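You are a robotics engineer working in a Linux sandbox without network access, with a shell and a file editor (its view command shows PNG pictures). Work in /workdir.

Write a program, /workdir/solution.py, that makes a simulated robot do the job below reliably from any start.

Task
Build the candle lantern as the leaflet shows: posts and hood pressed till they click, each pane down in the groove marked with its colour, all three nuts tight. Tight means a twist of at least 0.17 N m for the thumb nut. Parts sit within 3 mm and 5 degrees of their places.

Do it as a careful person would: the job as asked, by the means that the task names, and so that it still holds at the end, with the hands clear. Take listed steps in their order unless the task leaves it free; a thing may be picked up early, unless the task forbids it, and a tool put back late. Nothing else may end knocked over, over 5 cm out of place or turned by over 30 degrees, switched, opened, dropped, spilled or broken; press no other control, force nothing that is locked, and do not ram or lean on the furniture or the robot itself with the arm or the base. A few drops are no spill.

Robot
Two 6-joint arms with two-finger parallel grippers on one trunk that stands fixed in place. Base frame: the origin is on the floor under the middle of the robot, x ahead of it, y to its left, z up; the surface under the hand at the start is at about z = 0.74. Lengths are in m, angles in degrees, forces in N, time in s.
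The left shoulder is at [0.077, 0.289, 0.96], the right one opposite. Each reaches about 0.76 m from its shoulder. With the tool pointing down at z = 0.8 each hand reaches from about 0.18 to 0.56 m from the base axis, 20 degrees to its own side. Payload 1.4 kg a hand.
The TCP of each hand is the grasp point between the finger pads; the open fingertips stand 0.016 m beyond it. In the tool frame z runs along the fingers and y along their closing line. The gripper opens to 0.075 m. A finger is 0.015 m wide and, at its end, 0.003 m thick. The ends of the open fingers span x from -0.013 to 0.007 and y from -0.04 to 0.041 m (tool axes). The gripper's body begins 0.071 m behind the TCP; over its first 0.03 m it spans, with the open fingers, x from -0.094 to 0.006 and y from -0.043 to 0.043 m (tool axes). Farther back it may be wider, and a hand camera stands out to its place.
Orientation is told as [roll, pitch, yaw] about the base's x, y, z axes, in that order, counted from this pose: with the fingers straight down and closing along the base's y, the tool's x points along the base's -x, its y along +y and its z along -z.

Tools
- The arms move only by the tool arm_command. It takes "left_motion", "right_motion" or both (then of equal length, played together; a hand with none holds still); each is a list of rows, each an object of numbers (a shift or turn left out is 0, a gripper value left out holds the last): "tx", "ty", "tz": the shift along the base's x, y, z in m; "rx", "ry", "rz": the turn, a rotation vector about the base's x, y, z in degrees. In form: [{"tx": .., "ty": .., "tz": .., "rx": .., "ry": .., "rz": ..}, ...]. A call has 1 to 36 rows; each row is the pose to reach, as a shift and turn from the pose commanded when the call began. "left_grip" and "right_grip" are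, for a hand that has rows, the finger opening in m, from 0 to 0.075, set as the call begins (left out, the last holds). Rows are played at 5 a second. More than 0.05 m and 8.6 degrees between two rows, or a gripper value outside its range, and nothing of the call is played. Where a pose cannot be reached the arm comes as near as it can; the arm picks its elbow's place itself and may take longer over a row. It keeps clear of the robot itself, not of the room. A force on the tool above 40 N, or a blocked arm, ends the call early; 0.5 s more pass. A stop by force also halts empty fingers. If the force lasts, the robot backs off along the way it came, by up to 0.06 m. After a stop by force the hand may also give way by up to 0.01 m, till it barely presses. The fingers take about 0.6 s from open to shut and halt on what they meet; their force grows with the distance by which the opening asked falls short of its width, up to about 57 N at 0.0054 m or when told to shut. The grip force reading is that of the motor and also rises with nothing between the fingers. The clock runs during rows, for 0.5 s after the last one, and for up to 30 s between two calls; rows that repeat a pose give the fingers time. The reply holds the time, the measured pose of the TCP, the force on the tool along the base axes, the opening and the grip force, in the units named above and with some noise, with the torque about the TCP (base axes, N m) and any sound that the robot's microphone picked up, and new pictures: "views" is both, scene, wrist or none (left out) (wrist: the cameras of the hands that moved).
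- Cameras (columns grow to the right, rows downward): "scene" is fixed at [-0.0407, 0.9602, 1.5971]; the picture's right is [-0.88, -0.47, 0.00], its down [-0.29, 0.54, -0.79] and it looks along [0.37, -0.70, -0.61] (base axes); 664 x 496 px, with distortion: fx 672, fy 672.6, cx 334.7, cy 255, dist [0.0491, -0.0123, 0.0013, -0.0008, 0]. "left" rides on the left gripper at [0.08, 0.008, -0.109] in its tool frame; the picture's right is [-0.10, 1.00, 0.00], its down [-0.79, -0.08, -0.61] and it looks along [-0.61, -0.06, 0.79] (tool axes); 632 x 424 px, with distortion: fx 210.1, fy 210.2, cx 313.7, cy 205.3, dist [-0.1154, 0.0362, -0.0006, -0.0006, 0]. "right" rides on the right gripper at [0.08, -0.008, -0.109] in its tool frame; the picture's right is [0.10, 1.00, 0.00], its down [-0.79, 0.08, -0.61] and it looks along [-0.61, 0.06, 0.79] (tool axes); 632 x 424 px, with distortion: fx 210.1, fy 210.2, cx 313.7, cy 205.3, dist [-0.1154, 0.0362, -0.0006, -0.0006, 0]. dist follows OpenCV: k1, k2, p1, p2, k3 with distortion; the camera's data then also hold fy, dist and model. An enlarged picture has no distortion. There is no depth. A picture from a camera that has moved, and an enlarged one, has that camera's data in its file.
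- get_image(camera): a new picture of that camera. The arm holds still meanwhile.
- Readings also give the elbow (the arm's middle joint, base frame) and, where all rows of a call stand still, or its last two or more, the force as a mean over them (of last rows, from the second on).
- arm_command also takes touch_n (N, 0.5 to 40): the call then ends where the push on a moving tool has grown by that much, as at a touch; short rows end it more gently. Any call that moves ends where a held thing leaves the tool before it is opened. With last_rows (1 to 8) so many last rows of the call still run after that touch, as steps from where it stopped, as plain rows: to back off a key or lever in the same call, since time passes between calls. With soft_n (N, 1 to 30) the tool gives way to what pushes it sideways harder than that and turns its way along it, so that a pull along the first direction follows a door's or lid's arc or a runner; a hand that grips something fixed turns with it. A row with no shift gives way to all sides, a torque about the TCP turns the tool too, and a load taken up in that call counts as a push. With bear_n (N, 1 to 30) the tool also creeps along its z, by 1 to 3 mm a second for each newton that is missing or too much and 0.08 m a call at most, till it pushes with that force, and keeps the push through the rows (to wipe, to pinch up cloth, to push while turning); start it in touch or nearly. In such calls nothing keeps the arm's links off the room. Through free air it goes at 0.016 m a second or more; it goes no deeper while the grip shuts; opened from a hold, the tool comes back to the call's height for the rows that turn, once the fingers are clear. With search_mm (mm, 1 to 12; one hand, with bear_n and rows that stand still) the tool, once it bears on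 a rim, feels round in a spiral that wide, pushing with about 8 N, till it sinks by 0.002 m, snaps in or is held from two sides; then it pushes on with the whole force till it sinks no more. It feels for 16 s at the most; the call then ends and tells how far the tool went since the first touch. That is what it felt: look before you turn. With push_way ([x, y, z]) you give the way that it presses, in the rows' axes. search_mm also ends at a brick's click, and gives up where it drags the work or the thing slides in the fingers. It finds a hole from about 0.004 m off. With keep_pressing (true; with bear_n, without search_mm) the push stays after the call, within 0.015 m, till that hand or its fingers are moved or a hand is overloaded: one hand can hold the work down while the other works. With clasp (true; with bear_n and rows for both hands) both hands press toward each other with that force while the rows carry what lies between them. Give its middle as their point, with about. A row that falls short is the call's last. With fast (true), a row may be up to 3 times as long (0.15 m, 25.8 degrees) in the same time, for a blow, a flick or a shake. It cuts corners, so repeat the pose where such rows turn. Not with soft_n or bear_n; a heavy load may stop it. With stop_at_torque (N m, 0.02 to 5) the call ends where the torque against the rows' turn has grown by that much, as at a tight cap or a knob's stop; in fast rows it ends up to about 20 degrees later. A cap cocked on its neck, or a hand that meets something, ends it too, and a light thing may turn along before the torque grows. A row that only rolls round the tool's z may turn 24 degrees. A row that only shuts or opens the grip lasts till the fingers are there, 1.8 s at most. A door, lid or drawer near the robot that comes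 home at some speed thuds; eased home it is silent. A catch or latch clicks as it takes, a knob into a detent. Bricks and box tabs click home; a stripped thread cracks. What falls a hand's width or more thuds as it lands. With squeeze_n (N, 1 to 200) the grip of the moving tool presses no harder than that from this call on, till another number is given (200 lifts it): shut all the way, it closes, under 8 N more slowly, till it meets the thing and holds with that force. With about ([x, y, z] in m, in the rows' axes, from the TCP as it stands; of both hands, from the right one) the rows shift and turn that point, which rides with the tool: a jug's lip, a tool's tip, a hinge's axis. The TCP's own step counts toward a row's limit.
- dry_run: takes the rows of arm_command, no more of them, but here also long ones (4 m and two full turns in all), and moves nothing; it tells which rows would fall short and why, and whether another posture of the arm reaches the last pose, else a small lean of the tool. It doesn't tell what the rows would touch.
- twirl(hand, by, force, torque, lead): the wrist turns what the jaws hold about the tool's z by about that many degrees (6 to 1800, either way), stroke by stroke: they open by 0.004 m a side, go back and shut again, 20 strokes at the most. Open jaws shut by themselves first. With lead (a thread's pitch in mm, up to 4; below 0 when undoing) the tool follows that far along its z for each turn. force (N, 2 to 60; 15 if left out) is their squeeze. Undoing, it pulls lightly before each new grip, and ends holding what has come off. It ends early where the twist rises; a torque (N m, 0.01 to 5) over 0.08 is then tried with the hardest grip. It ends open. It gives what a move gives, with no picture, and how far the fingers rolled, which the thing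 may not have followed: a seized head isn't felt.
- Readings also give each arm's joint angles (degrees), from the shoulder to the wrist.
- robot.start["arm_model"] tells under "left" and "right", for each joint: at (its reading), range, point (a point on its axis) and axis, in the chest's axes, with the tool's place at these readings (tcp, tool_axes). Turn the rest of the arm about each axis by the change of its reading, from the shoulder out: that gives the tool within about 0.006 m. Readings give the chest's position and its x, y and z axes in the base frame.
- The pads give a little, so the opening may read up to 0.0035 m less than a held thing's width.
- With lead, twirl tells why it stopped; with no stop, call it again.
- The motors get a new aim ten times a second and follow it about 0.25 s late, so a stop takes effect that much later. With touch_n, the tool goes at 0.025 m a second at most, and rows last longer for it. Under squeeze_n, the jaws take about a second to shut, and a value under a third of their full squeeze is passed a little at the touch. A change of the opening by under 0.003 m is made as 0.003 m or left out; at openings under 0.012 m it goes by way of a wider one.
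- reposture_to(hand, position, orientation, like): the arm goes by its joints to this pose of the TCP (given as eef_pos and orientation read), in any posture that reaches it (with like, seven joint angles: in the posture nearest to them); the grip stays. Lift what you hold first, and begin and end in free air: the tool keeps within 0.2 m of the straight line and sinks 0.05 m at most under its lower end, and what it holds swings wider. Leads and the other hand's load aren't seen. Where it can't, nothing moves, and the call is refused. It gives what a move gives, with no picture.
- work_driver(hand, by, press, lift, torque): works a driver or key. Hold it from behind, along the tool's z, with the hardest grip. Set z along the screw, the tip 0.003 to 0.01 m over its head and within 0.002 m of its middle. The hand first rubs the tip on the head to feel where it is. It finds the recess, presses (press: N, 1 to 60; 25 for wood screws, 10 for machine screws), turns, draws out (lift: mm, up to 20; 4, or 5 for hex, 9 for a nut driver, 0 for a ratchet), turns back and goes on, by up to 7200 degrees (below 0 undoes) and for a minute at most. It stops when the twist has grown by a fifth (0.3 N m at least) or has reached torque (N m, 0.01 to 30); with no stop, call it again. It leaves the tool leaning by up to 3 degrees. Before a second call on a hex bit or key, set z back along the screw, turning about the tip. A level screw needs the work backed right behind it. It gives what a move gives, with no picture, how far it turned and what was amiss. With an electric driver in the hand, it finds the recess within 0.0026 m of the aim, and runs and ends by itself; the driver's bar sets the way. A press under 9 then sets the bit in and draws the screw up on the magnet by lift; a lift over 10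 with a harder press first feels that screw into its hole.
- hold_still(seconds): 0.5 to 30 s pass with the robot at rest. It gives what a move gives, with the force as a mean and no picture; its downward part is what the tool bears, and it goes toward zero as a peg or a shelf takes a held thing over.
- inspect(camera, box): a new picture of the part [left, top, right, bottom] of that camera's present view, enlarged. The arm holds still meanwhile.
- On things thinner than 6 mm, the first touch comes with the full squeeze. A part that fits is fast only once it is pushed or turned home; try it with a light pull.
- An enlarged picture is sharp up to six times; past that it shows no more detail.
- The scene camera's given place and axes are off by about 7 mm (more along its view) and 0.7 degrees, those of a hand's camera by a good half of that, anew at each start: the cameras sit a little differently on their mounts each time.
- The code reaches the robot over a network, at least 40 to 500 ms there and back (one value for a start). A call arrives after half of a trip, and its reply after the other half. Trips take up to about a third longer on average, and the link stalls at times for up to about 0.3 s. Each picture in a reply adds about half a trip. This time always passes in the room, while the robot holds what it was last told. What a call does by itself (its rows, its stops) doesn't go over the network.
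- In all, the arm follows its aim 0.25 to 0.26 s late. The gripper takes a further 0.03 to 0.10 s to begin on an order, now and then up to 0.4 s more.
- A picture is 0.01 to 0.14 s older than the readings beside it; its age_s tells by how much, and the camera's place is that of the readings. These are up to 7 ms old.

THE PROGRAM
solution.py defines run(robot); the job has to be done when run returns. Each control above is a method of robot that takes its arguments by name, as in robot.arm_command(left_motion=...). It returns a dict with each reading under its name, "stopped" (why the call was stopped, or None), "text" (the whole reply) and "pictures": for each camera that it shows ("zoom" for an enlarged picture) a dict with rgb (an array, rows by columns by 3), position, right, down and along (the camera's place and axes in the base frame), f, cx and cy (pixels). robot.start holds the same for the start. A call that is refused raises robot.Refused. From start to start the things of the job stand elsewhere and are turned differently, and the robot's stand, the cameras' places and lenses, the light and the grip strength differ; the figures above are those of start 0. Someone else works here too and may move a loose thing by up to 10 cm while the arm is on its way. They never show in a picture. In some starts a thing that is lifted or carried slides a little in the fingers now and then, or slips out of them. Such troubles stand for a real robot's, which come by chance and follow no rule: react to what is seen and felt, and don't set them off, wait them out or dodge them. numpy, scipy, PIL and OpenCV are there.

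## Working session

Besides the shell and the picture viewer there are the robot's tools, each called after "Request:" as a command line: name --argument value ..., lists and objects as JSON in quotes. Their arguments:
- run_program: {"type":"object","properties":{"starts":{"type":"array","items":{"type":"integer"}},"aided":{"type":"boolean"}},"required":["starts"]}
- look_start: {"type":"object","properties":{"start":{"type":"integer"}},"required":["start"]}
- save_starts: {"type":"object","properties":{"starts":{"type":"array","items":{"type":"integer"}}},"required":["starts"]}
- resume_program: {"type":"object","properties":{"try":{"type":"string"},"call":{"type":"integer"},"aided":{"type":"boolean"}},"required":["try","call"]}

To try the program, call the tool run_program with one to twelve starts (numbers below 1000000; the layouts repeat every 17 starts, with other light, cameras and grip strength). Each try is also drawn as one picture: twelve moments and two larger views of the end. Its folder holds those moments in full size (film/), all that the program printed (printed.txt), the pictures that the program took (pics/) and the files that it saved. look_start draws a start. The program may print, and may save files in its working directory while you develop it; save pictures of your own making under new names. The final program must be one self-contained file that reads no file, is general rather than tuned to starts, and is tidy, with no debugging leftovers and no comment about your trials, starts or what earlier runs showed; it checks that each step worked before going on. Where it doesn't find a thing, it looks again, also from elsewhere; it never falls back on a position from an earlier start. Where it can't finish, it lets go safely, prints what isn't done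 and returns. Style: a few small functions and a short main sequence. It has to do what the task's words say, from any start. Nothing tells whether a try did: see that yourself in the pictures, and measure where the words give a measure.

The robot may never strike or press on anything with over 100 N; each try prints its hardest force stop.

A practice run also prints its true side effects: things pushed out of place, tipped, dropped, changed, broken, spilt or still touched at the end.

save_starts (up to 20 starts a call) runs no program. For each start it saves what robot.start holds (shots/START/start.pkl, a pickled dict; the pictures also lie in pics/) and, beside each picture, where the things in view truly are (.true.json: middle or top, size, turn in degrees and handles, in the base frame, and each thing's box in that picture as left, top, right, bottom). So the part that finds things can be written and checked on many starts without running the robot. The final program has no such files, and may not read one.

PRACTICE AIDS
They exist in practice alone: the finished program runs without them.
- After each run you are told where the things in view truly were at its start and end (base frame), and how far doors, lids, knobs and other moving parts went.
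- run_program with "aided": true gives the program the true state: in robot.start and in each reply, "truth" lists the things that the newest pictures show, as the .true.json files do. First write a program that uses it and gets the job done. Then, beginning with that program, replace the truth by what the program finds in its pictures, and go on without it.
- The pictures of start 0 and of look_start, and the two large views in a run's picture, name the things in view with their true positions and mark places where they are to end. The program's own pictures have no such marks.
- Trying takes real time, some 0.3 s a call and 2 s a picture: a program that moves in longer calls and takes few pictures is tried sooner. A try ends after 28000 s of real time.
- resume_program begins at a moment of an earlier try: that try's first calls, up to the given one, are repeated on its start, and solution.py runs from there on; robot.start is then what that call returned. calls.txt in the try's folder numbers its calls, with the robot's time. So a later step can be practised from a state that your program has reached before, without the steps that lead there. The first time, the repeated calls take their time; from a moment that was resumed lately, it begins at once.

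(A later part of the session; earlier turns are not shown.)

```bash
cd /workdir && cat src/g_plan.py
```

```text
# ---------------------------------------------------------------- choosing arms, grips and places

TILTS = (10, 18, 26, 34, 42, 49, 54, 60, 65)
HOVER = 0.01
CHANCE = np.random.default_rng(0)


@dataclass
class Plan:
    """An arm, the tool's place in the part's axes, and the part's places at the start and the end."""
    cost: float
    tilt: float = 90
    arm: Arm = None
    hold: np.ndarray = None
    start: np.ndarray = None
    end: np.ndarray = None


def holding(grip, yaw, tilt):
    """The tool's place in a part's axes: the pads' middle line at the point, their lowest corner at the floor."""
    past = (grip.point[2] - grip.floor - 0.007 * np.sin(tilt * DEGREE)) / np.cos(tilt * DEGREE)
    tool = pointing(grip.point, yaw, tilt) @ pose((0, 0, max(past, 0.004) - 0.016))
    return raised(tool, grip.floor - apply(tool, np.array([0.007, 0, 0.016]))[2])


def easiest(arm, places, hold, rise, opening, obstacles):
    """The cost of the place where the hand gets best at a part and can rise with it, and that place."""
    options, best = [], (np.inf, None)
    for place in places:
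        high = arm.solve(raised(place @ hold, rise))
        low = high if high is None else arm.solve(place @ hold)
        if low is not None:
            options.append(((strain(high) + strain(low)) / 2 + arm.whim * CHANCE.random(), place, (low, (low + high) / 2, high)))
    for cost, place, postures in sorted(options, key=lambda option: option[0]):
        for posture in postures:
            if cost < best[0]:
                cost += crowding(arm.places(posture), opening, obstacles)
        if cost < best[0]:
            best = cost, place
    return best


def lift_for(thing):
    """How far a thing must go straight up to come free."""
    return 0.034 if not thing.parent or thing.parent.kind is not BASE else thing.kind.mouths[0] + HOVER


def plan(cell, thing, end, rise, turns=None, tilts=TILTS):
    """The best way to bring a thing to an end, in any of its turns there, coming down by rise."""
    kind, best = thing.kind, Plan(np.inf)
    starts, ends = thing.place @ kind.turns(), end @ (turns or kind.turns())
    here, there = cell.obstacles(), cell.obstacles([thing])
    if thing.parent in cell.arms:
        hold = inverse(thing.local)
        cost, end = easiest(thing.parent, ends, hold, rise, kind.grip.width + 0.012, there)
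        return Plan(cost, 0, thing.parent, hold, thing.place, end) if cost < np.inf else best
    for tilt, yaw, arm in itertools.product(tilts, kind.grip.yaws, cell.arms):
        cost, hold = (tilt / 40) ** 2, holding(kind.grip, yaw, tilt)
        if cost < best.cost:
            taking, start = easiest(arm, starts, hold, lift_for(thing), kind.grip.width + 0.02, here)
            if cost + taking < best.cost:
                putting, end = easiest(arm, ends, hold, rise, kind.grip.width + 0.012, there)
                if cost + taking + putting < best.cost:
                    best = Plan(cost + taking + putting, tilt, arm, hold, start, end)
    return best


def free_spots(cell, thing, kept_free=np.zeros((0, 3))):
    """Places on the table with room around them, those in easy reach first.  They face the nearer shoulder."""
    spots = table_spots(0, 2, 0.02)
    spots = spots[(spots[:, 0] > cell.edge + 0.035) & (spots[:, 0] < 0.62) & (abs(spots[:, 1]) < 0.48)]
    room = clearance(spots, np.r_[cell.obstacles([thing]), kept_free]) - np.ptp(thing.skin[:, :2], axis=0).max() / 2
    reach = np.min([norm((spots - arm.shoulder[:3, 3])[:, :2]) for arm in cell.arms], 0)
    costs = abs(reach - 0.37) + 2 * np.maximum(0.05 - room, 0) + 0.15 * norm(spots - thing.middle)
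    costs[room < 0.015] = np.inf
    while costs.min() < np.inf:
        spot = spots[costs.argmin()]
        costs[norm(spots - spot) < 0.05] = np.inf
        yield standing(spot, bearing_to(cell.arms[int(spot[1] < 0)], spot) + 180)


def station(cell):
    """Where to build: near the edge between the racks, turned so that the arms reach all the sides."""
    base, choices = cell.lantern, []
    fixed = np.concatenate([t.skin for t in cell.things if t.kind in LANDMARKS and t is not base])
    for x, y in itertools.product(max(cell.edge + 0.08, 0.39) + np.arange(3) * 0.01, np.arange(-0.06, 0.16, 0.005)):
        place = standing((x, y), bearing_to(cell.arms[0], np.array([x, y])) + 72)
        room = clearance(footprint(place), fixed).min()
        choices.append((abs(y - 0.04) + 3 * x + 4 * max(0.022 - room, 0) + (room < 0.004), place))
    return min(choices, key=lambda choice: choice[0])[1]


def footprint(place):
    return np.concatenate([polygon(48, radius, 0) for radius in (0.092, 0.07, 0.045, 0.02)]) + place[:3, 3]


def viewpoint(cell, thing, way, rise):
    """The posture in which the free hand best watches a thing go to the end of its way."""
    watcher, hand = way.arm.partner, hand_shape(round(thing.kind.grip.width, 3))
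    hands = [hand.at(raised(way.end @ way.hold, height)) for height in (0, rise, rise + 0.04)]
    obstacles = np.concatenate([cell.obstacles([thing]), way.arm.limbs().skin[::13]] + [h.skin[::3] for h in hands])
    sights = [apply(raised(way.end, height), thing.kind.shape.skin[::9]) for height in (0, rise)]
    point, hiders = (sights[1].mean(0) + cell.lantern.middle) / 2, cell.hiders([thing])
    own_line = unit((way.end @ way.hold @ way.arm.mount - way.end)[:2, 3])
    choices = []
    for yaw, tilt, distance in itertools.product((0, -25, 25, -50, 50), (20, 35, 50), (0.28, 0.33, 0.38)):
        choices.append(aloft(watcher, gazing(point, distance, bearing_to(watcher, point) + yaw, tilt, 18)))

    def cost(angles):
        places = watcher.places(angles)
        eye = (places[-1] @ watcher.mount)[:3, 3]
        blocked = sum(hidden(points, eye, hiders + shape.solids).mean() for points, shape in zip(sights, hands))
        return (0.5 * strain(angles) + 2 * blocked + 2 * (own_line @ unit((eye - way.end[:3, 3])[:2])) ** 2
                + 5 * norm(eye - point) + 3 * crowding(places, WIDE, obstacles, 0.06)
                + 0.3 * abs(angles - watcher.angles).max())

    return min((angles for angles in choices if angles is not None), key=cost)
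```

```bash
cd /workdir && cat src/h_skills.py
```

```text
# ---------------------------------------------------------------- taking and putting

UNSTEADY = (SLEEVE, POST, PANE)


def rise_by(arm, height):
    arm.glide(ascent(arm, arm.angles)[:2 + int(height / 0.016)])


def press(arm, point, force):
    """Bear down at a point without leaning the hand, unless that asks too much of the wrist."""
    beyond = arm.bearing(arm.angles, point, -force * UP)
    if abs(beyond).max() < 12 * DEGREE:
        aim = arm.aiming(arm.angles) + beyond
        arm.play([*np.linspace(arm.aim, aim, 3 + int(force / 4))[1:], aim])


def reach_for(cell, thing, way, opening):
    """Look at a thing from above and go down to it."""
    arm = way.arm
    thing.put(way.start, thing.parent)
    go_alone(cell, arm, ascent(arm, *arm.way([thing.place @ way.hold]))[:5][-1], opening)
    view = cell.look(arm, thing.skin, 0.012 if thing.parent else 0.025)
    spread = doubt(0.003, 0.0005, 1.2, 1.5) if thing.parent else doubt(0.005, 0.0005, 0.2, 1.5)
    found = cell.fit(thing, [view], joined(blur_of(view, thing.place), spread))
    if found.quality < SEEN:
        raise Trouble(f'the {thing.kind.name} is not where it was')
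    thing.put(found.place, thing.parent)
    path = ascent(arm, *arm.way([thing.place @ way.hold]))
    arm.glide(path[3:0:-1] or path)
    arm.reach(thing.place @ way.hold, 0.0012)


def pinch(arm, kind, squeeze=200):
    arm.grip(0, squeeze)
    say('pinched', kind.name, arm.opening)  #DEV
    if not arm.grips(kind):
        raise Trouble(f'the fingers missed the {kind.name}')


def take(cell, thing, way):
    """Grasp a thing, and draw it out of what holds it."""
    arm, holder, lift = way.arm, thing.parent, lift_for(thing)
    if not arm:
        raise Trouble(f'no hand can bring the {thing.kind.name} there')
    if holder is not arm:
        reach_for(cell, thing, way, thing.kind.grip.width + 0.02)
        pinch(arm, thing.kind)
        arm.relax()
        offset = apply(inverse(arm.place), (thing.place @ way.hold)[:3, 3]) * (1, 0, 1)
        thing.put(arm.place @ pose(offset) @ inverse(way.hold), arm)
        arm.expect_weight(thing.kind.weight)
        if holder:
            arm.move(raised(arm.place, lift), 0.006)


def draw_near(cell, thing):
    """Drag a low thing that is hardly in reach nearer, under the tips of the shut fingers."""
    obstacles, ways = cell.obstacles([thing]), []
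    tips = 0.0045, 0, thing.kind.shape.skin[:, 2].max() + (-0.004 if thing.kind is CUP else 0.007)
    for arm, angle in itertools.product(cell.arms, (0, -25, 25, -50, 50)):
        shift = spin(UP * (bearing_to(arm, thing.middle) + angle) * DEGREE) @ (-0.055, 0, 0)
        swept = np.concatenate([obstacles - share * shift for share in (0, 0.6, 1.2)])
        detour = (angle / 30) ** 2 + 150 * (0.03 - clearance(thing.skin + shift, obstacles).min(initial=0.03))
        for tilt, roll in itertools.product((48, 54, 60), (90, -90)):
            hold = pointing(tips, 0, tilt) @ turned(roll) @ pose((0, 0, -0.016))
            cost, start = easiest(arm, thing.place @ thing.part.turns(), hold, 0.04, 0, swept)
            if cost < np.inf:
                ways.append((Plan(cost + detour, tilt, arm, inverse(thing.place) @ start @ hold, thing.place), shift))
    if not ways:
        return
    way, shift = min(ways, key=lambda option: option[0].cost)
    say('RAKE', thing.kind.name, way.cost, way.tilt, way.arm.name, shift, sorted(round(float(w.cost), 1) for w, _ in ways)[:8])  #DEV
    reach_for(cell, thing, way, 0)
    path = way.arm.way(line(way.arm.place, pose(shift) @ way.arm.place, 0.005))
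    way.arm.bear_along([way.arm.angles] * 4 + path, 1.5)
    rise_by(way.arm, 0.04)
    thing.put(pose(shift) @ thing.place)
    find_again(cell, thing)


def release(thing, parent=None):
    arm = thing.parent
    arm.expect_weight(0)
    arm.relax()
    thing.put(thing.place, parent)
    arm.grip(thing.kind.grip.width + 0.012)


def looseness(thing):
    """How far a held thing may have slid and turned between the pads."""
    if thing.kind is BASE:
        return carry(pose(thing.kind.grip.point)) @ doubt(0.002, 0.002, 4, 8)
    return carry(inverse(thing.local)) @ np.diag([0.003, 0.0004, 0.003, 0.006, 0.04, 0.006])


def see_held(cell, thing, slack=1):
    found = cell.fit(thing, [cell.look(thing.parent, thing.skin, 0.015 * slack)], slack * looseness(thing))
    if found.quality < SEEN:
        raise Trouble(f'the {thing.kind.name} has slipped')
    thing.put(found.place, thing.parent)


def transfer(cell, thing, way):
    """Take a thing and put it down.  The heavy base goes in one sweep, as the arm cannot halt with it in the air."""
    take(cell, thing, way)
    arm, place = way.arm, way.end
    path = route(cell, arm, *arm.way([raised(place, 0.02 + 0.014 * (thing.kind in UNSTEADY)) @ inverse(thing.local)]))
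    if thing.kind is not BASE:
        arm.glide(path)
        see_held(cell, thing)
        path = []
    path += arm.way(raised(place, height) @ inverse(thing.local) for height in (0.013, 0.007, 0.003))
    aims = arm.leading(path)[0]
    arm.expect_weight(0)
    rest = arm.aiming(*arm.way([raised(place, -0.003) @ inverse(thing.local)]))
    arm.play([*aims, *np.linspace(aims[-1], rest, 5)[1:], rest])
    release(thing)
    thing.put(upright(thing.place))
    rise_by(arm, 0.05)


# ---------------------------------------------------------------- fitting parts to the lantern

def register(cell, view, leads):
    """Make the lantern and a view of it agree, by moving the lantern if the view leads, else the view."""
    lantern = cell.lantern
    spread = joined(blur_of(view, lantern.place), doubt(0.002, 0.001, 0.2, 1))
    found = cell.fit(lantern, [view], spread)
    if found.quality < SEEN:
        return False
    if leads:
        lantern.put(found.place)
    view.place = lantern.place @ inverse(found.place) @ view.place
    cover = np.linalg.inv(found.firmness + np.linalg.inv(spread @ spread.T))
    view.blur = carry(lantern.place) @ joined(np.linalg.cholesky(cover), doubt(0.0001, 0.0001, 0.02, 0.02))
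    return True


def measure(cell, arm, thing):
    """Find a thing's place at the lantern with both hands' cameras, in the frame of the working arm."""
    points = np.r_[cell.lantern.skin[::5], thing.skin[::5]]
    views = [cell.look(camera, points, 0.006) for camera in (arm, arm.partner) if not parked(camera)]
    views = [view for view in views if register(cell, view, view.camera is arm)]
    if not views:
        raise Trouble('the lantern is not where it was')
    spread = looseness(thing) if thing.parent is views[0].camera else doubt(0.003, 0.003, 2, 2)
    firm, slid = (cell.fit(thing, views, joined(share * spread, carry(inverse(thing.place)) @ views[0].blur))
                  for share in (0.25, 1.3))
    found = slid if slid.quality > firm.quality + 0.08 else firm
    if found.quality < SEEN:
        raise Trouble(f'the {thing.kind.name} is not where it should be')
    thing.put(found.place, thing.parent)


def off_seat(cell, thing, seat):
    """How far a thing is from its seat: sideways, in height, and in degrees."""
    miss = gap(cell.lantern.place @ seat, thing.place)
    say('    off', (miss[:3] * 1e3).round(1), (miss[3:] / DEGREE).round(1))  #DEV
    return norm(miss[:2]), miss[2], norm(miss[3:6 if thing.kind.period else 5]) / DEGREE


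def tool_at(cell, thing, seat, height):
    """The tool's place for the thing that it holds to be at a height above its seat."""
    return raised(cell.lantern.place @ seat, height) @ inverse(thing.local)


def line_up(cell, thing, seat, mouth):
    arm = thing.parent
    for height in (0.008, 0.004, 0.006, 0.003, 0.003):
        if mouth == thing.kind.mouths[0]:
            arm.reach(tool_at(cell, thing, seat, mouth + height), 0.001, thing.local)
        else:
            arm.move(tool_at(cell, thing, seat, mouth + height), 0.006, False)
        measure(cell, arm, thing)
        aside, _, degrees = off_seat(cell, thing, seat)
        if aside < 0.0011 and degrees < 1.2 and height < 0.007:
            break


def wriggle(thing):
    """Bear lightly on a held thing while drawing its lower end round in a spiral, so that it finds its way in."""
    forces = [spin(UP * k * np.pi / 4) @ (0.4 + 0.045 * k, 0, -2.5) for k in range(32)]
    thing.parent.push(thing.place[:3, 3], forces + [-UP])
    say('    wriggled')  #DEV


def caught(thing):
    """Whether a held thing is kept from going to and fro."""
    arm, ends = thing.parent, []
    angles, point = arm.angles, thing.place[:3, 3]
    outward = unit((point - arm.shoulder[:3, 3]) * (1, 1, 0))
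    for force in (2.5, -2.5):
        arm.play([arm.aiming(angles) + arm.bearing(angles, point, force * outward - UP)] * 3)
        ends.append(thing.place[:2, 3])
    say('    PLAY %.1f' % (1e3 * norm(ends[0] - ends[1])))  #DEV
    return norm(ends[0] - ends[1]) < 0.0055


def sunk(cell, thing, seat, mouth):
    """Whether a held thing has gone into a mouth: by the arm's readings, or else by the pictures."""
    if off_seat(cell, thing, seat)[1] < mouth - 0.003:
        return True
    measure(cell, thing.parent, thing)
    return off_seat(cell, thing, seat)[1] < mouth - 0.004


def enter(cell, thing, seat, mouth):
    """Line a held thing up above a mouth and lower it in; where it stands on the rim, try again."""
    for _ in range(4):
        line_up(cell, thing, seat, mouth)
        thing.parent.move(tool_at(cell, thing, seat, max(mouth - 0.007, -0.002)), 0.003, False)
        if thing.kind is not NUT and sunk(cell, thing, seat, mouth):
            return
        wriggle(thing)
        if caught(thing) if thing.kind is NUT else sunk(cell, thing, seat, mouth):
            return
        say('RIM', thing.kind.name, mouth)  #DEV
    raise Trouble(f'the {thing.kind.name} does not go in')


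def push_home(cell, thing, seat):
    """Lower a thing to its seat and press it lightly, or ever harder till it clicks.  Returns whether it did."""
    arm, clicks = thing.parent, cell.clicks
    arm.move(tool_at(cell, thing, seat, -0.002), 0.008, False)
    off_seat(cell, thing, seat)  #DEV
    point = apply(thing.place, np.array(thing.kind.grip.point))
    with contextlib.suppress(Trouble):
        for force in (12, 15, 18, 21, 25, 29) if thing.kind.clicks else (5,):
            if cell.clicks <= clicks:
                press(arm, point, force)
                say('    pressed', force)  #DEV
    off_seat(cell, thing, seat)  #DEV
    return thing.kind.clicks and cell.clicks > clicks


def insert(cell, thing, way):
    """Take a thing, lower it into the seat at the end of its way, and see that it stays there."""
    take(cell, thing, way)
    kind, arm, lantern = thing.kind, way.arm, cell.lantern
    seat, rise = inverse(lantern.place) @ way.end, kind.mouths[0] + HOVER
    go_alone(cell, arm, *arm.way([tool_at(cell, thing, seat, rise)]))
    travel(cell, arm.partner, viewpoint(cell, thing, way, rise), WIDE)
    measure(cell, arm, thing)
    off_seat(cell, thing, seat)  #DEV
    for mouth in kind.mouths:
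        enter(cell, thing, seat, mouth)
    thing.done = push_home(cell, thing, seat)
    release(thing)
    rise_by(arm, 0.03)
    if not thing.done:
        measure(cell, arm, thing)
        aside, height, degrees = off_seat(cell, thing, seat)
        say('SEATED', kind.name, (1e3 * gap(lantern.place @ seat, thing.place)[:3]).round(1), '%.1f' % degrees)  #DEV
        if aside > 0.005 or degrees > 5 or height > (0.0005 if kind.clicks else 0.0055):
            raise Trouble(f'the {kind.name} does not sit in its place')
    thing.put(lantern.place @ seat, lantern)
    lantern.put(upright(lantern.place))


# ---------------------------------------------------------------- screwing the nuts down

NUT_OPENING = NUT.grip.width + 0.012
SNUG, TIGHT = 0.06, 0.25


def stroke(cell, arm, nut, hold):
    """The longest run of postures, 8 degrees apart, in which a hand can turn a nut clockwise."""
    obstacles, runs = cell.obstacles([nut]), [[]]
    for angle in range(0, 720, 8):
        angles = arm.solve(raised(nut.place, 0.001) @ turned(-angle) @ hold)
        if angles is not None and strain(angles) < 2.5 and crowding(arm.places(angles), NUT_OPENING, obstacles) < 1:
            runs[-1].append(angles)
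        else:
            runs.append([])
    return max(runs, key=len)


def nearest(arm, path):
    return norm(np.array(path) - arm.angles).argmin()


def turn(arm, path, force=0):
    """Turn a nut along a path, bearing lightly on it.  Returns the twist against the turn."""
    arm.bear_along(path, force)
    say('    turn', len(path), arm.reply[arm.name + '_ft_torque'], arm.reply[arm.name + '_wrist_force'], arm.opening, ((path[-1] - arm.angles) / DEGREE).round(1))  #DEV
    return arm.reply[arm.name + '_ft_torque'][2]


def tighten(arm, path, idle):
    """Turn a nut on in small steps with the hardest grip, while it resists but is not tight.  Returns the twist."""
    pinch(arm, NUT)
    at, twists = min(nearest(arm, path), len(path) - 2), []
    while at < len(path) - 1:
        at += 0.5 if len(twists) < 2 else np.clip((TIGHT - max(twists[-2:])) / 0.1, 0.5, 2)
        angles = np.array([np.interp(at, range(len(path)), joint) for joint in np.transpose(path)])
        twists.append(turn(arm, [angles]) - idle)
        if len(twists) > 1 and np.mean(twists[-2:]) > TIGHT or len(twists) > 2 and np.mean(twists[-2:]) < SNUG:
            break
    return np.mean(twists[-2:])


def let_nut_go(arm):
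    arm.relax()
    arm.grip(NUT_OPENING)


def reach_nut(cell, nut):
    """Put the open hand that can turn it farthest around a nut.  Returns the arm and its stroke."""
    choices = [(arm, holding(NUT.grip, 0, tilt), tilt) for arm in cell.arms for tilt in (10, 18, 26)]
    arm, hold, _ = max(choices, key=lambda choice: len(stroke(cell, choice[0], nut, choice[1])) - choice[2] / 4)
    path = stroke(cell, arm, nut, hold)
    say('STROKE', arm.name, _, len(path))  #DEV
    if len(path) < 10:
        raise Trouble('no hand can turn the nut')
    go_alone(cell, arm, ascent(arm, path[len(path) // 2])[:3][-1], NUT_OPENING)
    register(cell, cell.look(arm, cell.lantern.skin, 0.006), True)
    path = stroke(cell, arm, nut, hold)
    arm.glide(ascent(arm, path[len(path) // 2])[1::-1])
    return arm, path


def run_down(arm, nut, path):
    """Run a nut down with a grip so light that it slips once the nut is home, then tighten it."""
    twist = 0
    for _ in range(500 // len(path)):
        arm.glide(path[nearest(arm, path)::-1])
        if norm((arm.place - arm.places(path[0])[-1])[:3, 3]) > 0.0015:
            arm.reach(arm.places(path[0])[-1], 0.0012)
        nearly = nut.done or nut.screwed > 1700
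        if twist < SNUG and not nut.done:
            pinch(arm, NUT, 8)
            try:
                nut.idle_twists.append(turn(arm, path[:-4] if nearly else path, 0 if nearly else 1))
            except Trouble:
                nearly = True
            nut.screwed += 8 * nearest(arm, path)
        if nearly or twist >= SNUG:
            twist = tighten(arm, path, np.median(nut.idle_twists or [0.05]))
        let_nut_go(arm)
        if twist > TIGHT:
            say('TIGHT after', nut.screwed, 'twist %.2f' % twist)  #DEV
            return
    raise Trouble('the nut does not get tight')


def screw_down(cell, nut, seat):
    nut.local = seat
    arm, path = reach_nut(cell, nut)
    run_down(arm, nut, path)
    rise_by(arm, 0.03)
    measure(cell, arm, nut)
    height, nut.local = off_seat(cell, nut, seat)[1], seat
    cell.lantern.put(upright(cell.lantern.place))
    if height > 0.003:
        raise Trouble('the nut is stuck on its rod')
```

```bash
cd /workdir && cat src/w_main.py src/y_dev.py src/z_exp.py src/z_tip.py
```

```text
# ---------------------------------------------------------------- after a mishap

def free_hands(cell):
    """Open a hand that holds nothing, and draw both hands up."""
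    for arm in cell.arms:
        for thing in arm.children[:]:
            if thing.done or not arm.grips(thing.kind):
                thing.put(thing.place)
                arm.expect_weight(0)
        if arm.shut and not arm.children:
            arm.grip(arm.opening + 0.012)
        if not parked(arm) and all(thing.kind is not BASE for thing in arm.children):
            rise_by(arm, 0.04 + sum(sum(thing.kind.mouths[:1]) for thing in arm.children))


def recover(cell, thing):
    """Find out where the lantern is, and the thing that was being worked with."""
    lantern, (rack, local) = cell.lantern, thing.home
    if thing.parent in cell.arms:
        see_held(cell, thing, 4)
    if not lantern.parent:
        find_again(cell, lantern)
    if thing.parent not in cell.arms and thing is not lantern and not thing.done:
        nooks = [(lantern, lantern.place @ seat) for seat in open_seats(cell, thing.part)]
        if norm((thing.place - lantern.place)[:2, 3]) < 0.085:
            nooks.append((lantern, thing.place))
        if rack:
            find_again(cell, rack)
            nooks.append((rack, rack.place @ local))
        find_again(cell, thing, nooks)


def persist(step, cell, *arguments):
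    """Do a step; after a mishap get the hands clear, take stock and try again, a little differently."""
    for attempt in range(6):
        for arm in cell.arms:
            arm.whim = 0.5 * attempt
        try:
            if attempt:
                free_hands(cell)
            if attempt and arguments:
                recover(cell, arguments[0])
            return step(cell, *arguments)
        except (Trouble, ValueError) as trouble:
            print('Mishap:', trouble)
            mishap(cell, *arguments[:1])  #DEV
    raise Trouble('too many mishaps')


def withdraw(cell):
    """Put down what the hands hold, and take them out of the way."""
    with contextlib.suppress(Trouble):
        free_hands(cell)
    for arm in cell.arms:
        for thing in arm.children[:]:
            rack, local = thing.home
            with contextlib.suppress(Trouble):
                if rack:
                    transfer(cell, thing, plan(cell, thing, rack.place @ local, 0.034))
                else:
                    move_aside(cell, thing)
    for arm in cell.arms:
        with contextlib.suppress(Trouble):
            park(cell, arm)


# ---------------------------------------------------------------- the job

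def way_aside(cell, thing, kept_free=np.zeros((0, 3)), **options):
    ways = [plan(cell, thing, spot, 0.02, **options) for spot in itertools.islice(free_spots(cell, thing, kept_free), 3)]
    say('ASIDE', thing.kind.name, list(options), [(round(float(w.cost), 2), w.tilt) for w in ways])  #DEV
    return min(ways, key=lambda way: way.cost, default=Plan(np.inf))


def move_aside(cell, thing, kept_free=np.zeros((0, 3))):
    """Put a loose thing down at a free spot in easy reach."""
    way = way_aside(cell, thing, kept_free)
    if way.cost > AWKWARD and thing.part in (CUP, NUT) and not thing.parent:
        draw_near(cell, thing)
        way = way_aside(cell, thing, kept_free)
    transfer(cell, thing, way)


def set_upright(cell, thing):
    """Right a fallen thing, a quarter turn at a time.  Where no hand can do that, lay it so that one can."""
    for _ in range(8):
        if thing.kind is thing.part:
            return
        righting = [turned(angle) @ thing.kind.righting for angle in range(0, 360, 15)]
        choices = (righting, (48, -34)), ([turned(-20), turned(20)], TILTS), ([turned(-85), turned(85)], TILTS)
        ways = (way_aside(cell, thing, turns=turns, tilts=tilts) for turns, tilts in choices)
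        way = next((way for way in ways if way.cost < AWKWARD), None)
        if way:
            transfer(cell, thing, way)
            find_again(cell, thing)
        elif not thing.parent:
            draw_near(cell, thing)
    raise Trouble(f'the {thing.kind.name} does not stand up')


def carry_base(cell, base, goal):
    way = plan(cell, base, goal, 0.025)
    say('BASE WAY', way.cost, way.tilt, way.arm and way.arm.name, goal[:2, 3])  #DEV
    transfer(cell, base, way)
    if not look_closely(cell, base):
        raise Trouble('the base is not where it was put')


def set_up_base(cell):
    """Clear the place where both hands can work on the lantern, and put the base there."""
    goal = station(cell)
    for thing in cell.things:
        if thing.kind in LOOSE and clearance(thing.skin, footprint(goal)).min() < 0.02:
            persist(move_aside, cell, thing, footprint(goal))
    persist(carry_base, cell, cell.lantern, goal)
    persist(read_marks, cell, cell.lantern)
    persist(read_panes, cell, *cell.all(PANE_RACK))


def open_seats(cell, kind):
    """The seats that still lack their part, the farthest from the left arm first."""
    taken = [child.local[:3, 3] for child in cell.lantern.children if child.kind is kind and child.done]
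    seats = [seat for seat in SEATS.get(kind, ()) if all(norm(seat[:3, 3] - place) > 0.01 for place in taken)]
    return sorted(seats, key=lambda seat: -norm((cell.lantern.place @ seat - cell.arms[0].shoulder)[:3, 3]))


def part_for(cell, kind, seat):
    """The nearest loose part that suits a seat."""
    parts = [thing for thing in cell.all(kind) if not thing.done]
    if kind is PANE:
        parts = [pane for pane in parts if pane.orange == cell.marks[round(heading(seat[:3, 3])) % 360]]
    return min(parts, key=lambda thing: norm((thing.place - cell.lantern.place @ seat)[:3, 3]))


def plan_to(cell, thing, seat):
    return plan(cell, thing, cell.lantern.place @ seat, thing.kind.mouths[0] + HOVER)


def next_seat(cell, kind):
    """The seat to fill next.  Of the slots the hardest goes first, while others are left to pass a pane over."""
    seats = open_seats(cell, kind)
    if kind is PANE:
        return max(seats, key=lambda seat: plan_to(cell, part_for(cell, kind, seat), seat).cost)
    return seats[0]


def pass_over(cell, pane, seat, limit):
    """Stand a pane in a slot from which the other hand can take it to its own, if that costs less than the limit."""
    place, parent, options = pane.place, pane.parent, []
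    for slot in open_seats(cell, PANE):
        first = plan_to(cell, pane, slot)
        pane.put(cell.lantern.place @ slot)
        options.append((first.cost + plan_to(cell, pane, seat).cost, first))
        pane.put(place, parent)
    cost, way = min(options, key=lambda option: option[0])
    say('PASS', cost, limit)  #DEV
    if cost < limit:
        insert(cell, pane, way)


def bring(cell, thing, seat):
    """Bring a part to its seat; by way of another place, if one grip does not serve."""
    way = plan_to(cell, thing, seat)
    say('PLAN', thing.kind.name, way.cost, way.tilt)  #DEV
    steep = way.tilt > {HOOD: 34, CUP: 42, CANDLE: 42, NUT: 42, PANE: 42}.get(thing.kind, 50)
    if steep or way.cost > AWKWARD:
        if thing.kind is PANE:
            pass_over(cell, thing, seat, way.cost + AWKWARD * steep)
        elif thing.kind not in UNSTEADY:
            move_aside(cell, thing)
        way = plan_to(cell, thing, seat)
    say('WAY', thing.kind.name, way.cost, way.arm and way.arm.name, way.tilt)  #DEV
    insert(cell, thing, way)


def install(cell, thing, seat):
    on_rod = thing.kind is NUT and thing.parent is cell.lantern and norm((thing.local - seat)[:2, 3]) < 0.005
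    if not (thing.done or on_rod):
        set_upright(cell, thing)
        bring(cell, thing, seat)
    if thing.kind is NUT:
        screw_down(cell, thing, raised(seat, -THREAD))
    thing.done = True


def build(cell, kind):
    """Install all parts of a kind.  The first nuts are tried again, as the later ones may have slackened them."""
    steps = []
    for _ in SEATS[kind]:
        seat = next_seat(cell, kind)
        steps.append((part_for(cell, kind, seat), seat))
        persist(install, cell, *steps[-1])
    for step in steps[:-1] if kind is NUT else ():
        persist(install, cell, *step)


def run(robot):
    cell = Cell(robot)
    try:
        persist(survey, cell)
        set_up_base(cell)
        for kind in SEATS:
            build(cell, kind)
    except Trouble as trouble:
        undone = [kind.name for kind in SEATS if sum(thing.done for thing in cell.all(kind)) < len(SEATS[kind])]
        print(f'The lantern is unfinished ({trouble}). Not done:', ', '.join(undone))
    withdraw(cell)


# ---- development harness (not in the final program)
import pickle, time, os, sys, traceback
np.set_printoptions(precision=4, suppress=True, linewidth=200)
cv2.setNumThreads(1)
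class Dev: log=None; n=0; pics=0; fits=0; t=0; out='.'; stop=()
def say(*a):
    if Dev.log is None: Dev.log=open(Dev.out+'/log.txt','w',buffering=1)
    print(f'[c{Dev.n} {Dev.t:.0f}s cpu{time.process_time():.0f}]',*a,file=Dev.log)
class Tap:
    def __init__(s,robot):
        s.robot,s.start,s.Refused=robot,robot.start,robot.Refused;s.f=open('tape.pkl','wb');s.dump(('start',{},robot.start))
    def dump(s,x):
        name,k,r=x;r=dict(r);r['pictures']={c:{**p,'rgb':cv2.imencode('.png',p['rgb'],[cv2.IMWRITE_PNG_COMPRESSION,1])[1]} for c,p in r.get('pictures',{}).items()}
        pickle.dump((name,k,r),s.f);s.f.flush()
    def __getattr__(s,name):
        if name.startswith('__'): raise AttributeError(name)
        def call(**k):
            Dev.n+=1;r=getattr(s.robot,name)(**k);s.dump((name,k,r));Dev.t=r.get('time_s',Dev.t)
            extra=[l for l in r.get('text','').split('\n') if not l.startswith(('left_','right_','chest','time_s')) and l.strip() and 'allow a turn' not in l]
            if name!='inspect' and extra: say('   TEXT',extra)
            return r
        return call
def overlay(view,shape,place,hiders,guess=None):
    im=(np.sqrt(view.light)**.8*255).astype('u1')
    for T,c in ((guess,(80,80,255)),(place,None)):
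        if T is None: continue
        o=Outline(view,shape,T,hiders)
        if len(o.points):
            for u,w in zip(o.drawn(T)[0],o.measure(T,1)[2]): cv2.circle(im,tuple(np.round(u*16).astype(int).tolist()),10,c or ((0,255,0) if w>.3 else (255,0,0)),-1,cv2.LINE_AA,4)
    return im if view.camera.name=='scene' else im[::-1,::-1]
_fit=fit
def fit(views,shape,guess,spread,hiders=()):
    f=_fit(views,shape,guess,spread,hiders);Dev.fits+=1;fr=sys._getframe(1)
    thing=fr.f_locals.get('thing');who=fr.f_code.co_name
    while who in('fit','<listcomp>','<genexpr>'): fr=fr.f_back;who=fr.f_code.co_name;thing=thing or fr.f_locals.get('thing')
    d=guess[:3,:3]@gap(guess,f.place).reshape(2,3).T
    say(f'  fit#{Dev.fits} {who} {thing.kind.name if thing else ""} {"+".join(v.camera.name for v in views)} q={f.quality:.2f} at',f.place[:3,3].round(4),'d',(d[:,0]*1e3).round(1),(d[:,1]/DEGREE).round(1))
    os.makedirs(Dev.out+'/fits',exist_ok=True)
    cv2.imwrite(f'{Dev.out}/fits/{Dev.fits:03d}.jpg',np.hstack([cv2.resize(overlay(v,shape,f.place,hiders),(632,421)) for v in views])[...,::-1],[cv2.IMWRITE_JPEG_QUALITY,88])
    return f
def kind_of(name,n=0):
    k=next(k for k in globals().values() if isinstance(k,Kind) and k.name==name)
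    return RESTS[k][n] if n else k
def dump_cell(cell,name):
    keep=[(c,c.robot,c.lens) for c in (cell.scene,*cell.arms)];kinds=[(t,t.kind) for t in cell.things]
    for c,_,l in keep: c.robot=None;c.lens={**l,'rgb':l['rgb'][...,:0]}
    class P(pickle.Pickler):
        def persistent_id(s,o):
            if isinstance(o,Kind): return ('kind',o.name,max([r.index(o) for r in RESTS.values() if o in r],default=0))
            if isinstance(o,type) and o.__name__ in('Cell','Arm','Camera','Thing','Sighting'): return ('class',o.__name__)
    P(open(f'{Dev.out}/{name}.cell','wb')).dump(cell)
    for c,r,l in keep: c.robot=r;c.lens=l
def load_cell(path,robot=None):
    class U(pickle.Unpickler):
        def persistent_load(s,p): return globals()[p[1]] if p[0]=='class' else kind_of(*p[1:])
    cell=U(open(path,'rb')).load()
    for c in (cell.scene,*cell.arms): c.robot=robot;c.__dict__.setdefault('clicks',0);c.whim=0
    for t in cell.things:
        for k,v in dict(part=t.kind,screwed=2200*t.done,idle_twists=[]).items(): t.__dict__.setdefault(k,v)
    return cell
def checkpoint(cell,name):
    dump_cell(cell,f'ck{Dev.n:04d}');say('CHECKPOINT',Dev.n,name)
    if name in Dev.stop: raise SystemExit
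def begin(robot):
    "cell from scratch, or from the checkpoint that tmp/resume.txt names"
    if robot.start['time_s']==0: return None
    run,n=open('/workdir/tmp/resume.txt').read().split();Dev.n=int(n)
    cell=load_cell(f'/workdir/runs/{run}/ck{Dev.n:04d}.cell',robot)
    for a in cell.arms: a.read(robot.start)
    return cell
def dump_any(obj,cell,path):
    keep=[(c,c.robot,c.lens) for c in (cell.scene,*cell.arms)]
    for c,_,l in keep: c.robot=None;c.lens={**l,'rgb':l['rgb'][...,:0]}
    class P(pickle.Pickler):
        def persistent_id(s,o):
            if isinstance(o,Kind): return ('kind',o.name,max([r.index(o) for r in RESTS.values() if o in r],default=0))
            if isinstance(o,type) and o.__name__ in('Cell','Arm','Camera','Thing','Sighting','View','Solid','Shape','Fit'): return ('class',o.__name__)
    P(open(path,'wb')).dump(obj)
    for c,r,l in keep: c.robot=r;c.lens=l
def load_any(path):
    class U(pickle.Unpickler):
        def persistent_load(s,p): return globals()[p[1]] if p[0]=='class' else kind_of(*p[1:])
    return U(open(path,'rb')).load()
def mishap(cell,thing=None):
    say('MISHAP',thing and (thing.kind.name,getattr(thing.parent,'name',None),thing.place[:3,3].round(3)),repr(sys.exc_info()[1]),[f.name for f in traceback.extract_tb(sys.exc_info()[2])],[(a.name,a.opening) for a in cell.arms])
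    dump_cell(cell,f'mh{Dev.n:04d}')
    if thing: cv2.imwrite(f'{Dev.out}/mh{Dev.n:04d}.jpg',(np.sqrt(cell.scene.look(standing(thing.place[:3,3])[:3,3]+.06*UP,.17).light)[...,::-1]*255).astype('u1'))
def run(robot):
    robot=Tap(robot);Dev.stop=open('/workdir/tmp/stop.txt').read().split()
    cell=None;fails=0
    try:
        cell=begin(robot)
        if not cell:
            cell=Cell(robot);persist(survey,cell);cell.ready=False
            for t in cell.things:
                if not t.parent: say(t.kind.name,t.place[:3,3],round(heading(t.place[:3,0]),1))
            checkpoint(cell,'survey')
        if not cell.ready:
            set_up_base(cell);cell.ready=True;checkpoint(cell,'base')
        for kind in SEATS:
            steps=[]
            while open_seats(cell, kind):
                seat=next_seat(cell,kind);thing=part_for(cell, kind, seat);steps.append((thing,seat))
                try: persist(install, cell, thing, seat)
                except Trouble:
                    say('GAVE UP',kind.name);print('GAVE UP',kind.name);withdraw(cell);thing.done=True;fails+=1;steps.pop()
                    thing.kind=thing.part;thing.put(cell.lantern.place@seat,cell.lantern)
                    if fails>1 or any(a.children for a in cell.arms): raise
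                checkpoint(cell,kind.name)
            for step in steps[:-1] if kind is NUT else (): say('AGAIN');persist(install,cell,*step)
        withdraw(cell);say('FINISHED',fails,'clicks',cell.clicks)
        cv2.imwrite('end.jpg',(np.sqrt(cell.scene.look(cell.lantern.skin,.03).light)[...,::-1]*255).astype('u1'))
    except SystemExit: pass
    except Exception:
        say(traceback.format_exc());cell and dump_cell(cell,'crash');print(traceback.format_exc()[-200:])
def tip(cell,thing,a0):
    "dev: lay a part over, by 82 degrees"
    part=thing.part;g=thing.kind.grip
    now=resting(part,a0) if a0 else pose()
    way=way_aside(cell,thing,turns=[turned(a)@resting(part,a0+82*s)@inverse(now) for a in range(0,360,15) for s in ((1,) if a0 else (1,-1))],tilts=(48,-34))
    if way.cost>AWKWARD:
        transfer(cell,thing,way_aside(cell,thing,turns=[turned(a) for a in (105,180,255)] if a0 else None));find_again(cell,thing);return False
    transfer(cell,thing,way);find_again(cell,thing)
    return True
def snap(cell,thing,name):
    cv2.imwrite(name+'.jpg',(np.sqrt(cell.scene.look(standing(thing.place[:3,3])[:3,3]+.02*UP,.07).light)[...,::-1]*255).astype('u1'))
def run(robot):
    robot=Tap(robot);cell=begin(robot)
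    if not cell: cell=Cell(robot);persist(survey,cell);cell.ready=False;checkpoint(cell,'survey')
    for kind,goal in ((NUT,2),(CUP,2),(CANDLE,1),(HOOD,1)):
        thing=cell.all(kind)[0];tips={NUT:(0,90,180),CUP:(0,90,180),CANDLE:(0,90),HOOD:(0,74,119)}[kind]
        try:
            for k in range(5):
                i=RESTS[kind].index(thing.kind)
                if i>=goal: break
                say('TIP',kind.name,i);persist(lambda c,t:tip(c,t,tips[RESTS[kind].index(t.kind)]),cell,thing);snap(cell,thing,f'x{Dev.n:04d}')
            say('RIGHT',kind.name);persist(set_upright,cell,thing);snap(cell,thing,f'x{Dev.n:04d}');checkpoint(cell,kind.name)
        except Exception:
            say(traceback.format_exc());print(traceback.format_exc()[-200:]);withdraw(cell)
    withdraw(cell)
```

```bash
cd /workdir && cp -r src tmp/src_bak4 && cat dev/s29.py dev/s25.py | head -80; cat dev/ed.py; grep -E "CONFIRM|FOUND|TIP|RIGHT|MISHAP" runs/021_start12/log.txt | cut -c1-200
```

```text
from replay import *
import vis
d='021_start12'
m=module(None);np=m.np;m.Dev.out='/workdir/tmp';m.fit=m._fit
c=m.load_cell('/workdir/runs/021_start12/mh0153.cell');arm=c.arms[0];c.things=[]
ims=[];V=[]
P={145:(.339,.044),147:(.339,.044),162:(.352,.034),164:(.352,.034),195:(.374,.011),197:(.374,.011),150:(.339,.044),199:(.374,.011)}
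for n,name,k,r in calls(d):
    n+=96
    if name=='inspect' and n in P:
        v=m.View(zoom(r),arm);v.posture=(v.posture[0],np.zeros(6));v.place=arm.placed(v.posture)[0]
        k=m.RESTS[m.NUT][2];t=m.Thing(k,m.standing(P[n]));x=m.candidates(c,[v],t,t.place[:3,3],.02)[0]
        u=v.project(x.place[:3,3]+(0,0,.007));s=300/v.focal*m.norm(x.place[:3,3]-v.place[:3,3])/.032
        M=np.array([[s,0,165-s*u[0]],[0,s,165-s*u[1]]]);im=cv2.warpAffine((v.light**.4*255).astype('u1'),M,(330,330),flags=cv2.INTER_CUBIC)
        o=m.Outline(v,k.shape,x.place)
        for p,w in zip(o.drawn(x.place)[0],o.measure(x.place,1)[2]): cv2.circle(im,tuple((M@np.r_[p,1]).round().astype(int).tolist()),2,(0,255,0) if w>.3 else (255,0,0),-1)
        ims.append(im[::-1,::-1]);print(n,round(x.quality,2),v.focal)
vis.sheet(ims,'a.png',4,1)
from replay import *
import re,glob
m=module(None);np=m.np
m.Dev.out='/workdir/tmp';m.fit=m._fit
out=[]
for s in (20,5,14,15,16,17,18,4,8,27,12,7):
    d=f'020_start{s}';want={}
    for l in open(f'/workdir/runs/{d}/log.txt'):
        g=re.match(r'\[c(\d+) .*reach_for (nut|cup|hood|candle) (\w+) q=([\d.]+) at \[([^]]*)\]',l)
        if g and float(g[4])>.3:
            p=np.array(g[5].split(),float)
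            if p[2]<.745: want[int(g[1])]=(g[2],g[3],p,float(g[4]))
    c=m.load_cell(sorted(glob.glob(f'/workdir/runs/{d}/ck*.cell'))[0]);c.things=[]
    for n,name,k,r in calls(d):
        if n in want:
            kn,an,p,q=want[n];arm=[a for a in c.arms if a.name==an][0];kind=m.kind_of(kn)
            v=m.View(zoom(r),arm);v.posture=(v.posture[0],np.zeros(6));v.place=arm.placed(v.posture)[0]
            t=m.Thing(kind,m.standing(p));f=m.resting_places(c,[v],t,p,.015)
            best=[max([(x.quality,x.count) for x,k in f if k is kk],default=(0,0)) for kk in m.RESTS[kind]]
            out.append((kn,s,n,q,best))
for o in sorted(out): print(o[0],o[1],o[2],o[3],' '.join('%.2f/%d'%b for b in o[4]),'| ev',[round((q-.25)*n) for q,n in o[4]], 'WRONG' if np.argmax([(q-.25)*n for q,n in o[4]]) else '')
def sub(path,a,b,n=1):
    path='/workdir/src/'+path;s=open(path).read()
    assert a in s,(path,a)
    open(path,'w').write(s.replace(a,b,n))
def cut(path,a,b,new):
    "replace from marker a up to (not including) marker b"
    path='/workdir/src/'+path;s=open(path).read();i=s.index(a);j=s.index(b,i+1) if b else len(s)
    open(path,'w').write(s[:i]+new+s[j:])
[c96 0s cpu1] TIP nut 0
[c117 266s cpu6] CONFIRM nut []
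[c125 290s cpu13] CONFIRM nut [(1, 0.51, 95), (1, 0.38, 67), (2, 0.3, 98), (2, 0.24, 99), (0, 0.27, 79), (0, 0.22, 77)]
[c125 290s cpu13] FOUND nut 1 0.6261001132624908 None [-0.0035 -0.013   0.    ]
[c126 290s cpu13] TIP nut 1
[c147 339s cpu19] CONFIRM nut [(2, 0.39, 98), (2, 0.38, 99), (0, 0.42, 78), (0, 0.35, 78), (1, 0.4, 79), (1, 0.15, 85)]
[c147 339s cpu19] FOUND nut 2 0.6600496717708004 None [-0.0057 -0.0088  0.    ]
[c148 339s cpu19] RIGHT nut
[c153 352s cpu20] MISHAP ('nut', None, array([0.339, 0.044, 0.741])) Trouble('the fingers missed the nut') ['persist', 'set_upright', 'transfer', 'take', 'pinch'] [('left', 0.0), ('right', 0.0751)]
[c158 362s cpu22] FOUND base 0 0.6914310777102505 None [-0.0009  0.0007  0.    ]
[c164 377s cpu25] CONFIRM nut [(2, 0.42, 98), (2, 0.39, 99), (0, 0.38, 78), (0, 0.38, 79), (1, 0.29, 79), (1, 0.18, 96)]
[c164 377s cpu25] FOUND nut 2 0.6803319910035557 None [ 0.0136 -0.0097 -0.0012]
[c169 389s cpu27] MISHAP ('nut', None, array([0.352, 0.034, 0.741])) Trouble('the fingers missed the nut') ['persist', 'set_upright', 'transfer', 'take', 'pinch'] [('left', 0.0), ('right', 0.0751)]
[c174 399s cpu28] FOUND base 0 0.6898462951268849 None [0.0003 0.0003 0.    ]
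[c180 415s cpu31] CONFIRM nut [(2, 0.42, 99), (2, 0.4, 100), (0, 0.41, 79), (0, 0.38, 78), (1, 0.35, 79), (1, 0.15, 95)]
[c180 415s cpu31] FOUND nut 2 0.6673628431106875 None [ 0.0084 -0.0098 -0.0009]
[c186 428s cpu33] MISHAP ('nut', None, array([0.362, 0.028, 0.741])) Trouble('the fingers missed the nut') ['persist', 'set_upright', 'transfer', 'take', 'pinch'] [('left', 0.0), ('right', 0.0751)]
[c191 438s cpu35] FOUND base 0 0.6888882598931207 None [ 0.0001 -0.0002  0.    ]
[c197 454s cpu38] CONFIRM nut [(2, 0.43, 99), (2, 0.42, 97), (0, 0.47, 78), (0, 0.43, 79), (1, 0.28, 68), (1, 0.25, 102)]
[c197 454s cpu38] FOUND nut 2 0.662693266077659 None [ 0.0118 -0.017  -0.0008]
[c218 511s cpu45] CONFIRM nut [(1, 0.44, 94), (1, 0.35, 93), (2, 0.28, 99), (2, 0.27, 100), (0, 0.26, 78), (0, 0.25, 78)]
[c218 511s cpu45] FOUND nut 1 0.5177638732669442 None [-0.0013 -0.0064  0.    ]
[c240 569s cpu53] CONFIRM nut [(0, 0.63, 79), (0, 0.51, 79), (2, 0.37, 97), (2, 0.25, 102), (1, 0.33, 79), (1, 0.19, 94)]
[c240 569s cpu53] FOUND nut 0 0.5708934967902366 None [-0.0031 -0.0151  0.    ]
[c241 569s cpu53] TIP cup 0
[c261 617s cpu59] CONFIRM cup [(1, 0.57, 147), (1, 0.42, 169), (2, 0.28, 159), (2, 0.11, 128), (0, 0.23, 262), (0, 0.07, 266)]
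[c261 617s cpu59] FOUND cup 1 0.6620777463443203 None [-0.0077  0.0012  0.    ]
[c262 617s cpu59] TIP cup 1
[c280 658s cpu65] CONFIRM cup [(0, 0.71, 265), (0, 0.62, 270), (2, 0.56, 154), (2, 0.35, 127), (1, 0.21, 269), (1, 0.15, 208)]
[c280 658s cpu65] FOUND cup 0 0.5333948036714196 None [0.0231 0.0073 0.    ]
[c281 658s cpu65] TIP cup 0
[c300 699s cpu70] CONFIRM cup [(1, 0.6, 147), (1, 0.35, 169), (2, 0.28, 158), (2, 0.06, 127), (0, 0.18, 262), (0, 0.08, 265)]
[c300 699s cpu70] FOUND cup 1 0.6524567711415277 None [-0.0084  0.0016  0.    ]
[c301 699s cpu70] TIP cup 1
[c320 741s cpu75] CONFIRM cup [(0, 0.71, 265), (0, 0.61, 270), (2, 0.56, 154), (2, 0.36, 125), (1, 0.22, 269), (1, 0.18, 179)]
[c320 741s cpu75] FOUND cup 0 0.5101806732302883 None [0.0217 0.0063 0.    ]
[c321 741s cpu75] TIP cup 0
[c342 784s cpu81] CONFIRM cup [(1, 0.57, 270), (1, 0.36, 169), (2, 0.27, 158), (2, 0.06, 127), (0, 0.2, 262), (0, 0.08, 266)]
[c342 784s cpu81] FOUND cup 1 0.6423540490026967 None [-0.0165  0.0085  0.    ]
[c343 784s cpu81] RIGHT cup
[c361 825s cpu87] CONFIRM cup [(0, 0.71, 265), (0, 0.61, 271), (2, 0.57, 152), (2, 0.35, 127), (1, 0.23, 270), (1, 0.16, 166)]
[c361 825s cpu87] FOUND cup 0 0.5521987605441843 None [ 0.0052 -0.0253  0.    ]
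[c362 825s cpu87] TIP candle 0
[c384 883s cpu95] CONFIRM candle [(1, 0.83, 135), (1, 0.64, 134), (0, 0.27, 135), (0, 0.24, 134)]
[c384 883s cpu95] FOUND candle 1 0.8785776600956241 None [-0.0375  0.0329  0.    ]
[c385 883s cpu95] RIGHT candle
[c407 948s cpu104] CONFIRM candle [(0, 0.64, 135), (0, 0.58, 132), (1, 0.35, 128), (1, 0.27, 130)]
[c407 948s cpu104] FOUND candle 0 0.7301836614568545 None [-0.0268  0.009   0.    ]
[c408 948s cpu104] TIP hood 0
[c428 1000s cpu112] CONFIRM hood [(1, 0.61, 90), (1, 0.41, 97), (2, 0.31, 113), (2, 0.17, 113), (0, 0.28, 108), (0, 0.13, 70)]
[c428 1000s cpu112] FOUND hood 1 0.521790976576593 None [-0.0137  0.0093  0.    ]
[c429 1000s cpu113] RIGHT hood
[c450 1057s cpu119] CONFIRM hood [(0, 0.76, 71), (0, 0.75, 110), (2, 0.25, 113), (2, 0.22, 113), (1, 0.27, 80), (1, 0.17, 111)]
[c450 1057s cpu119] FOUND hood 0 0.7145962590236424 None [-0.0166 -0.0146  0.    ]
```

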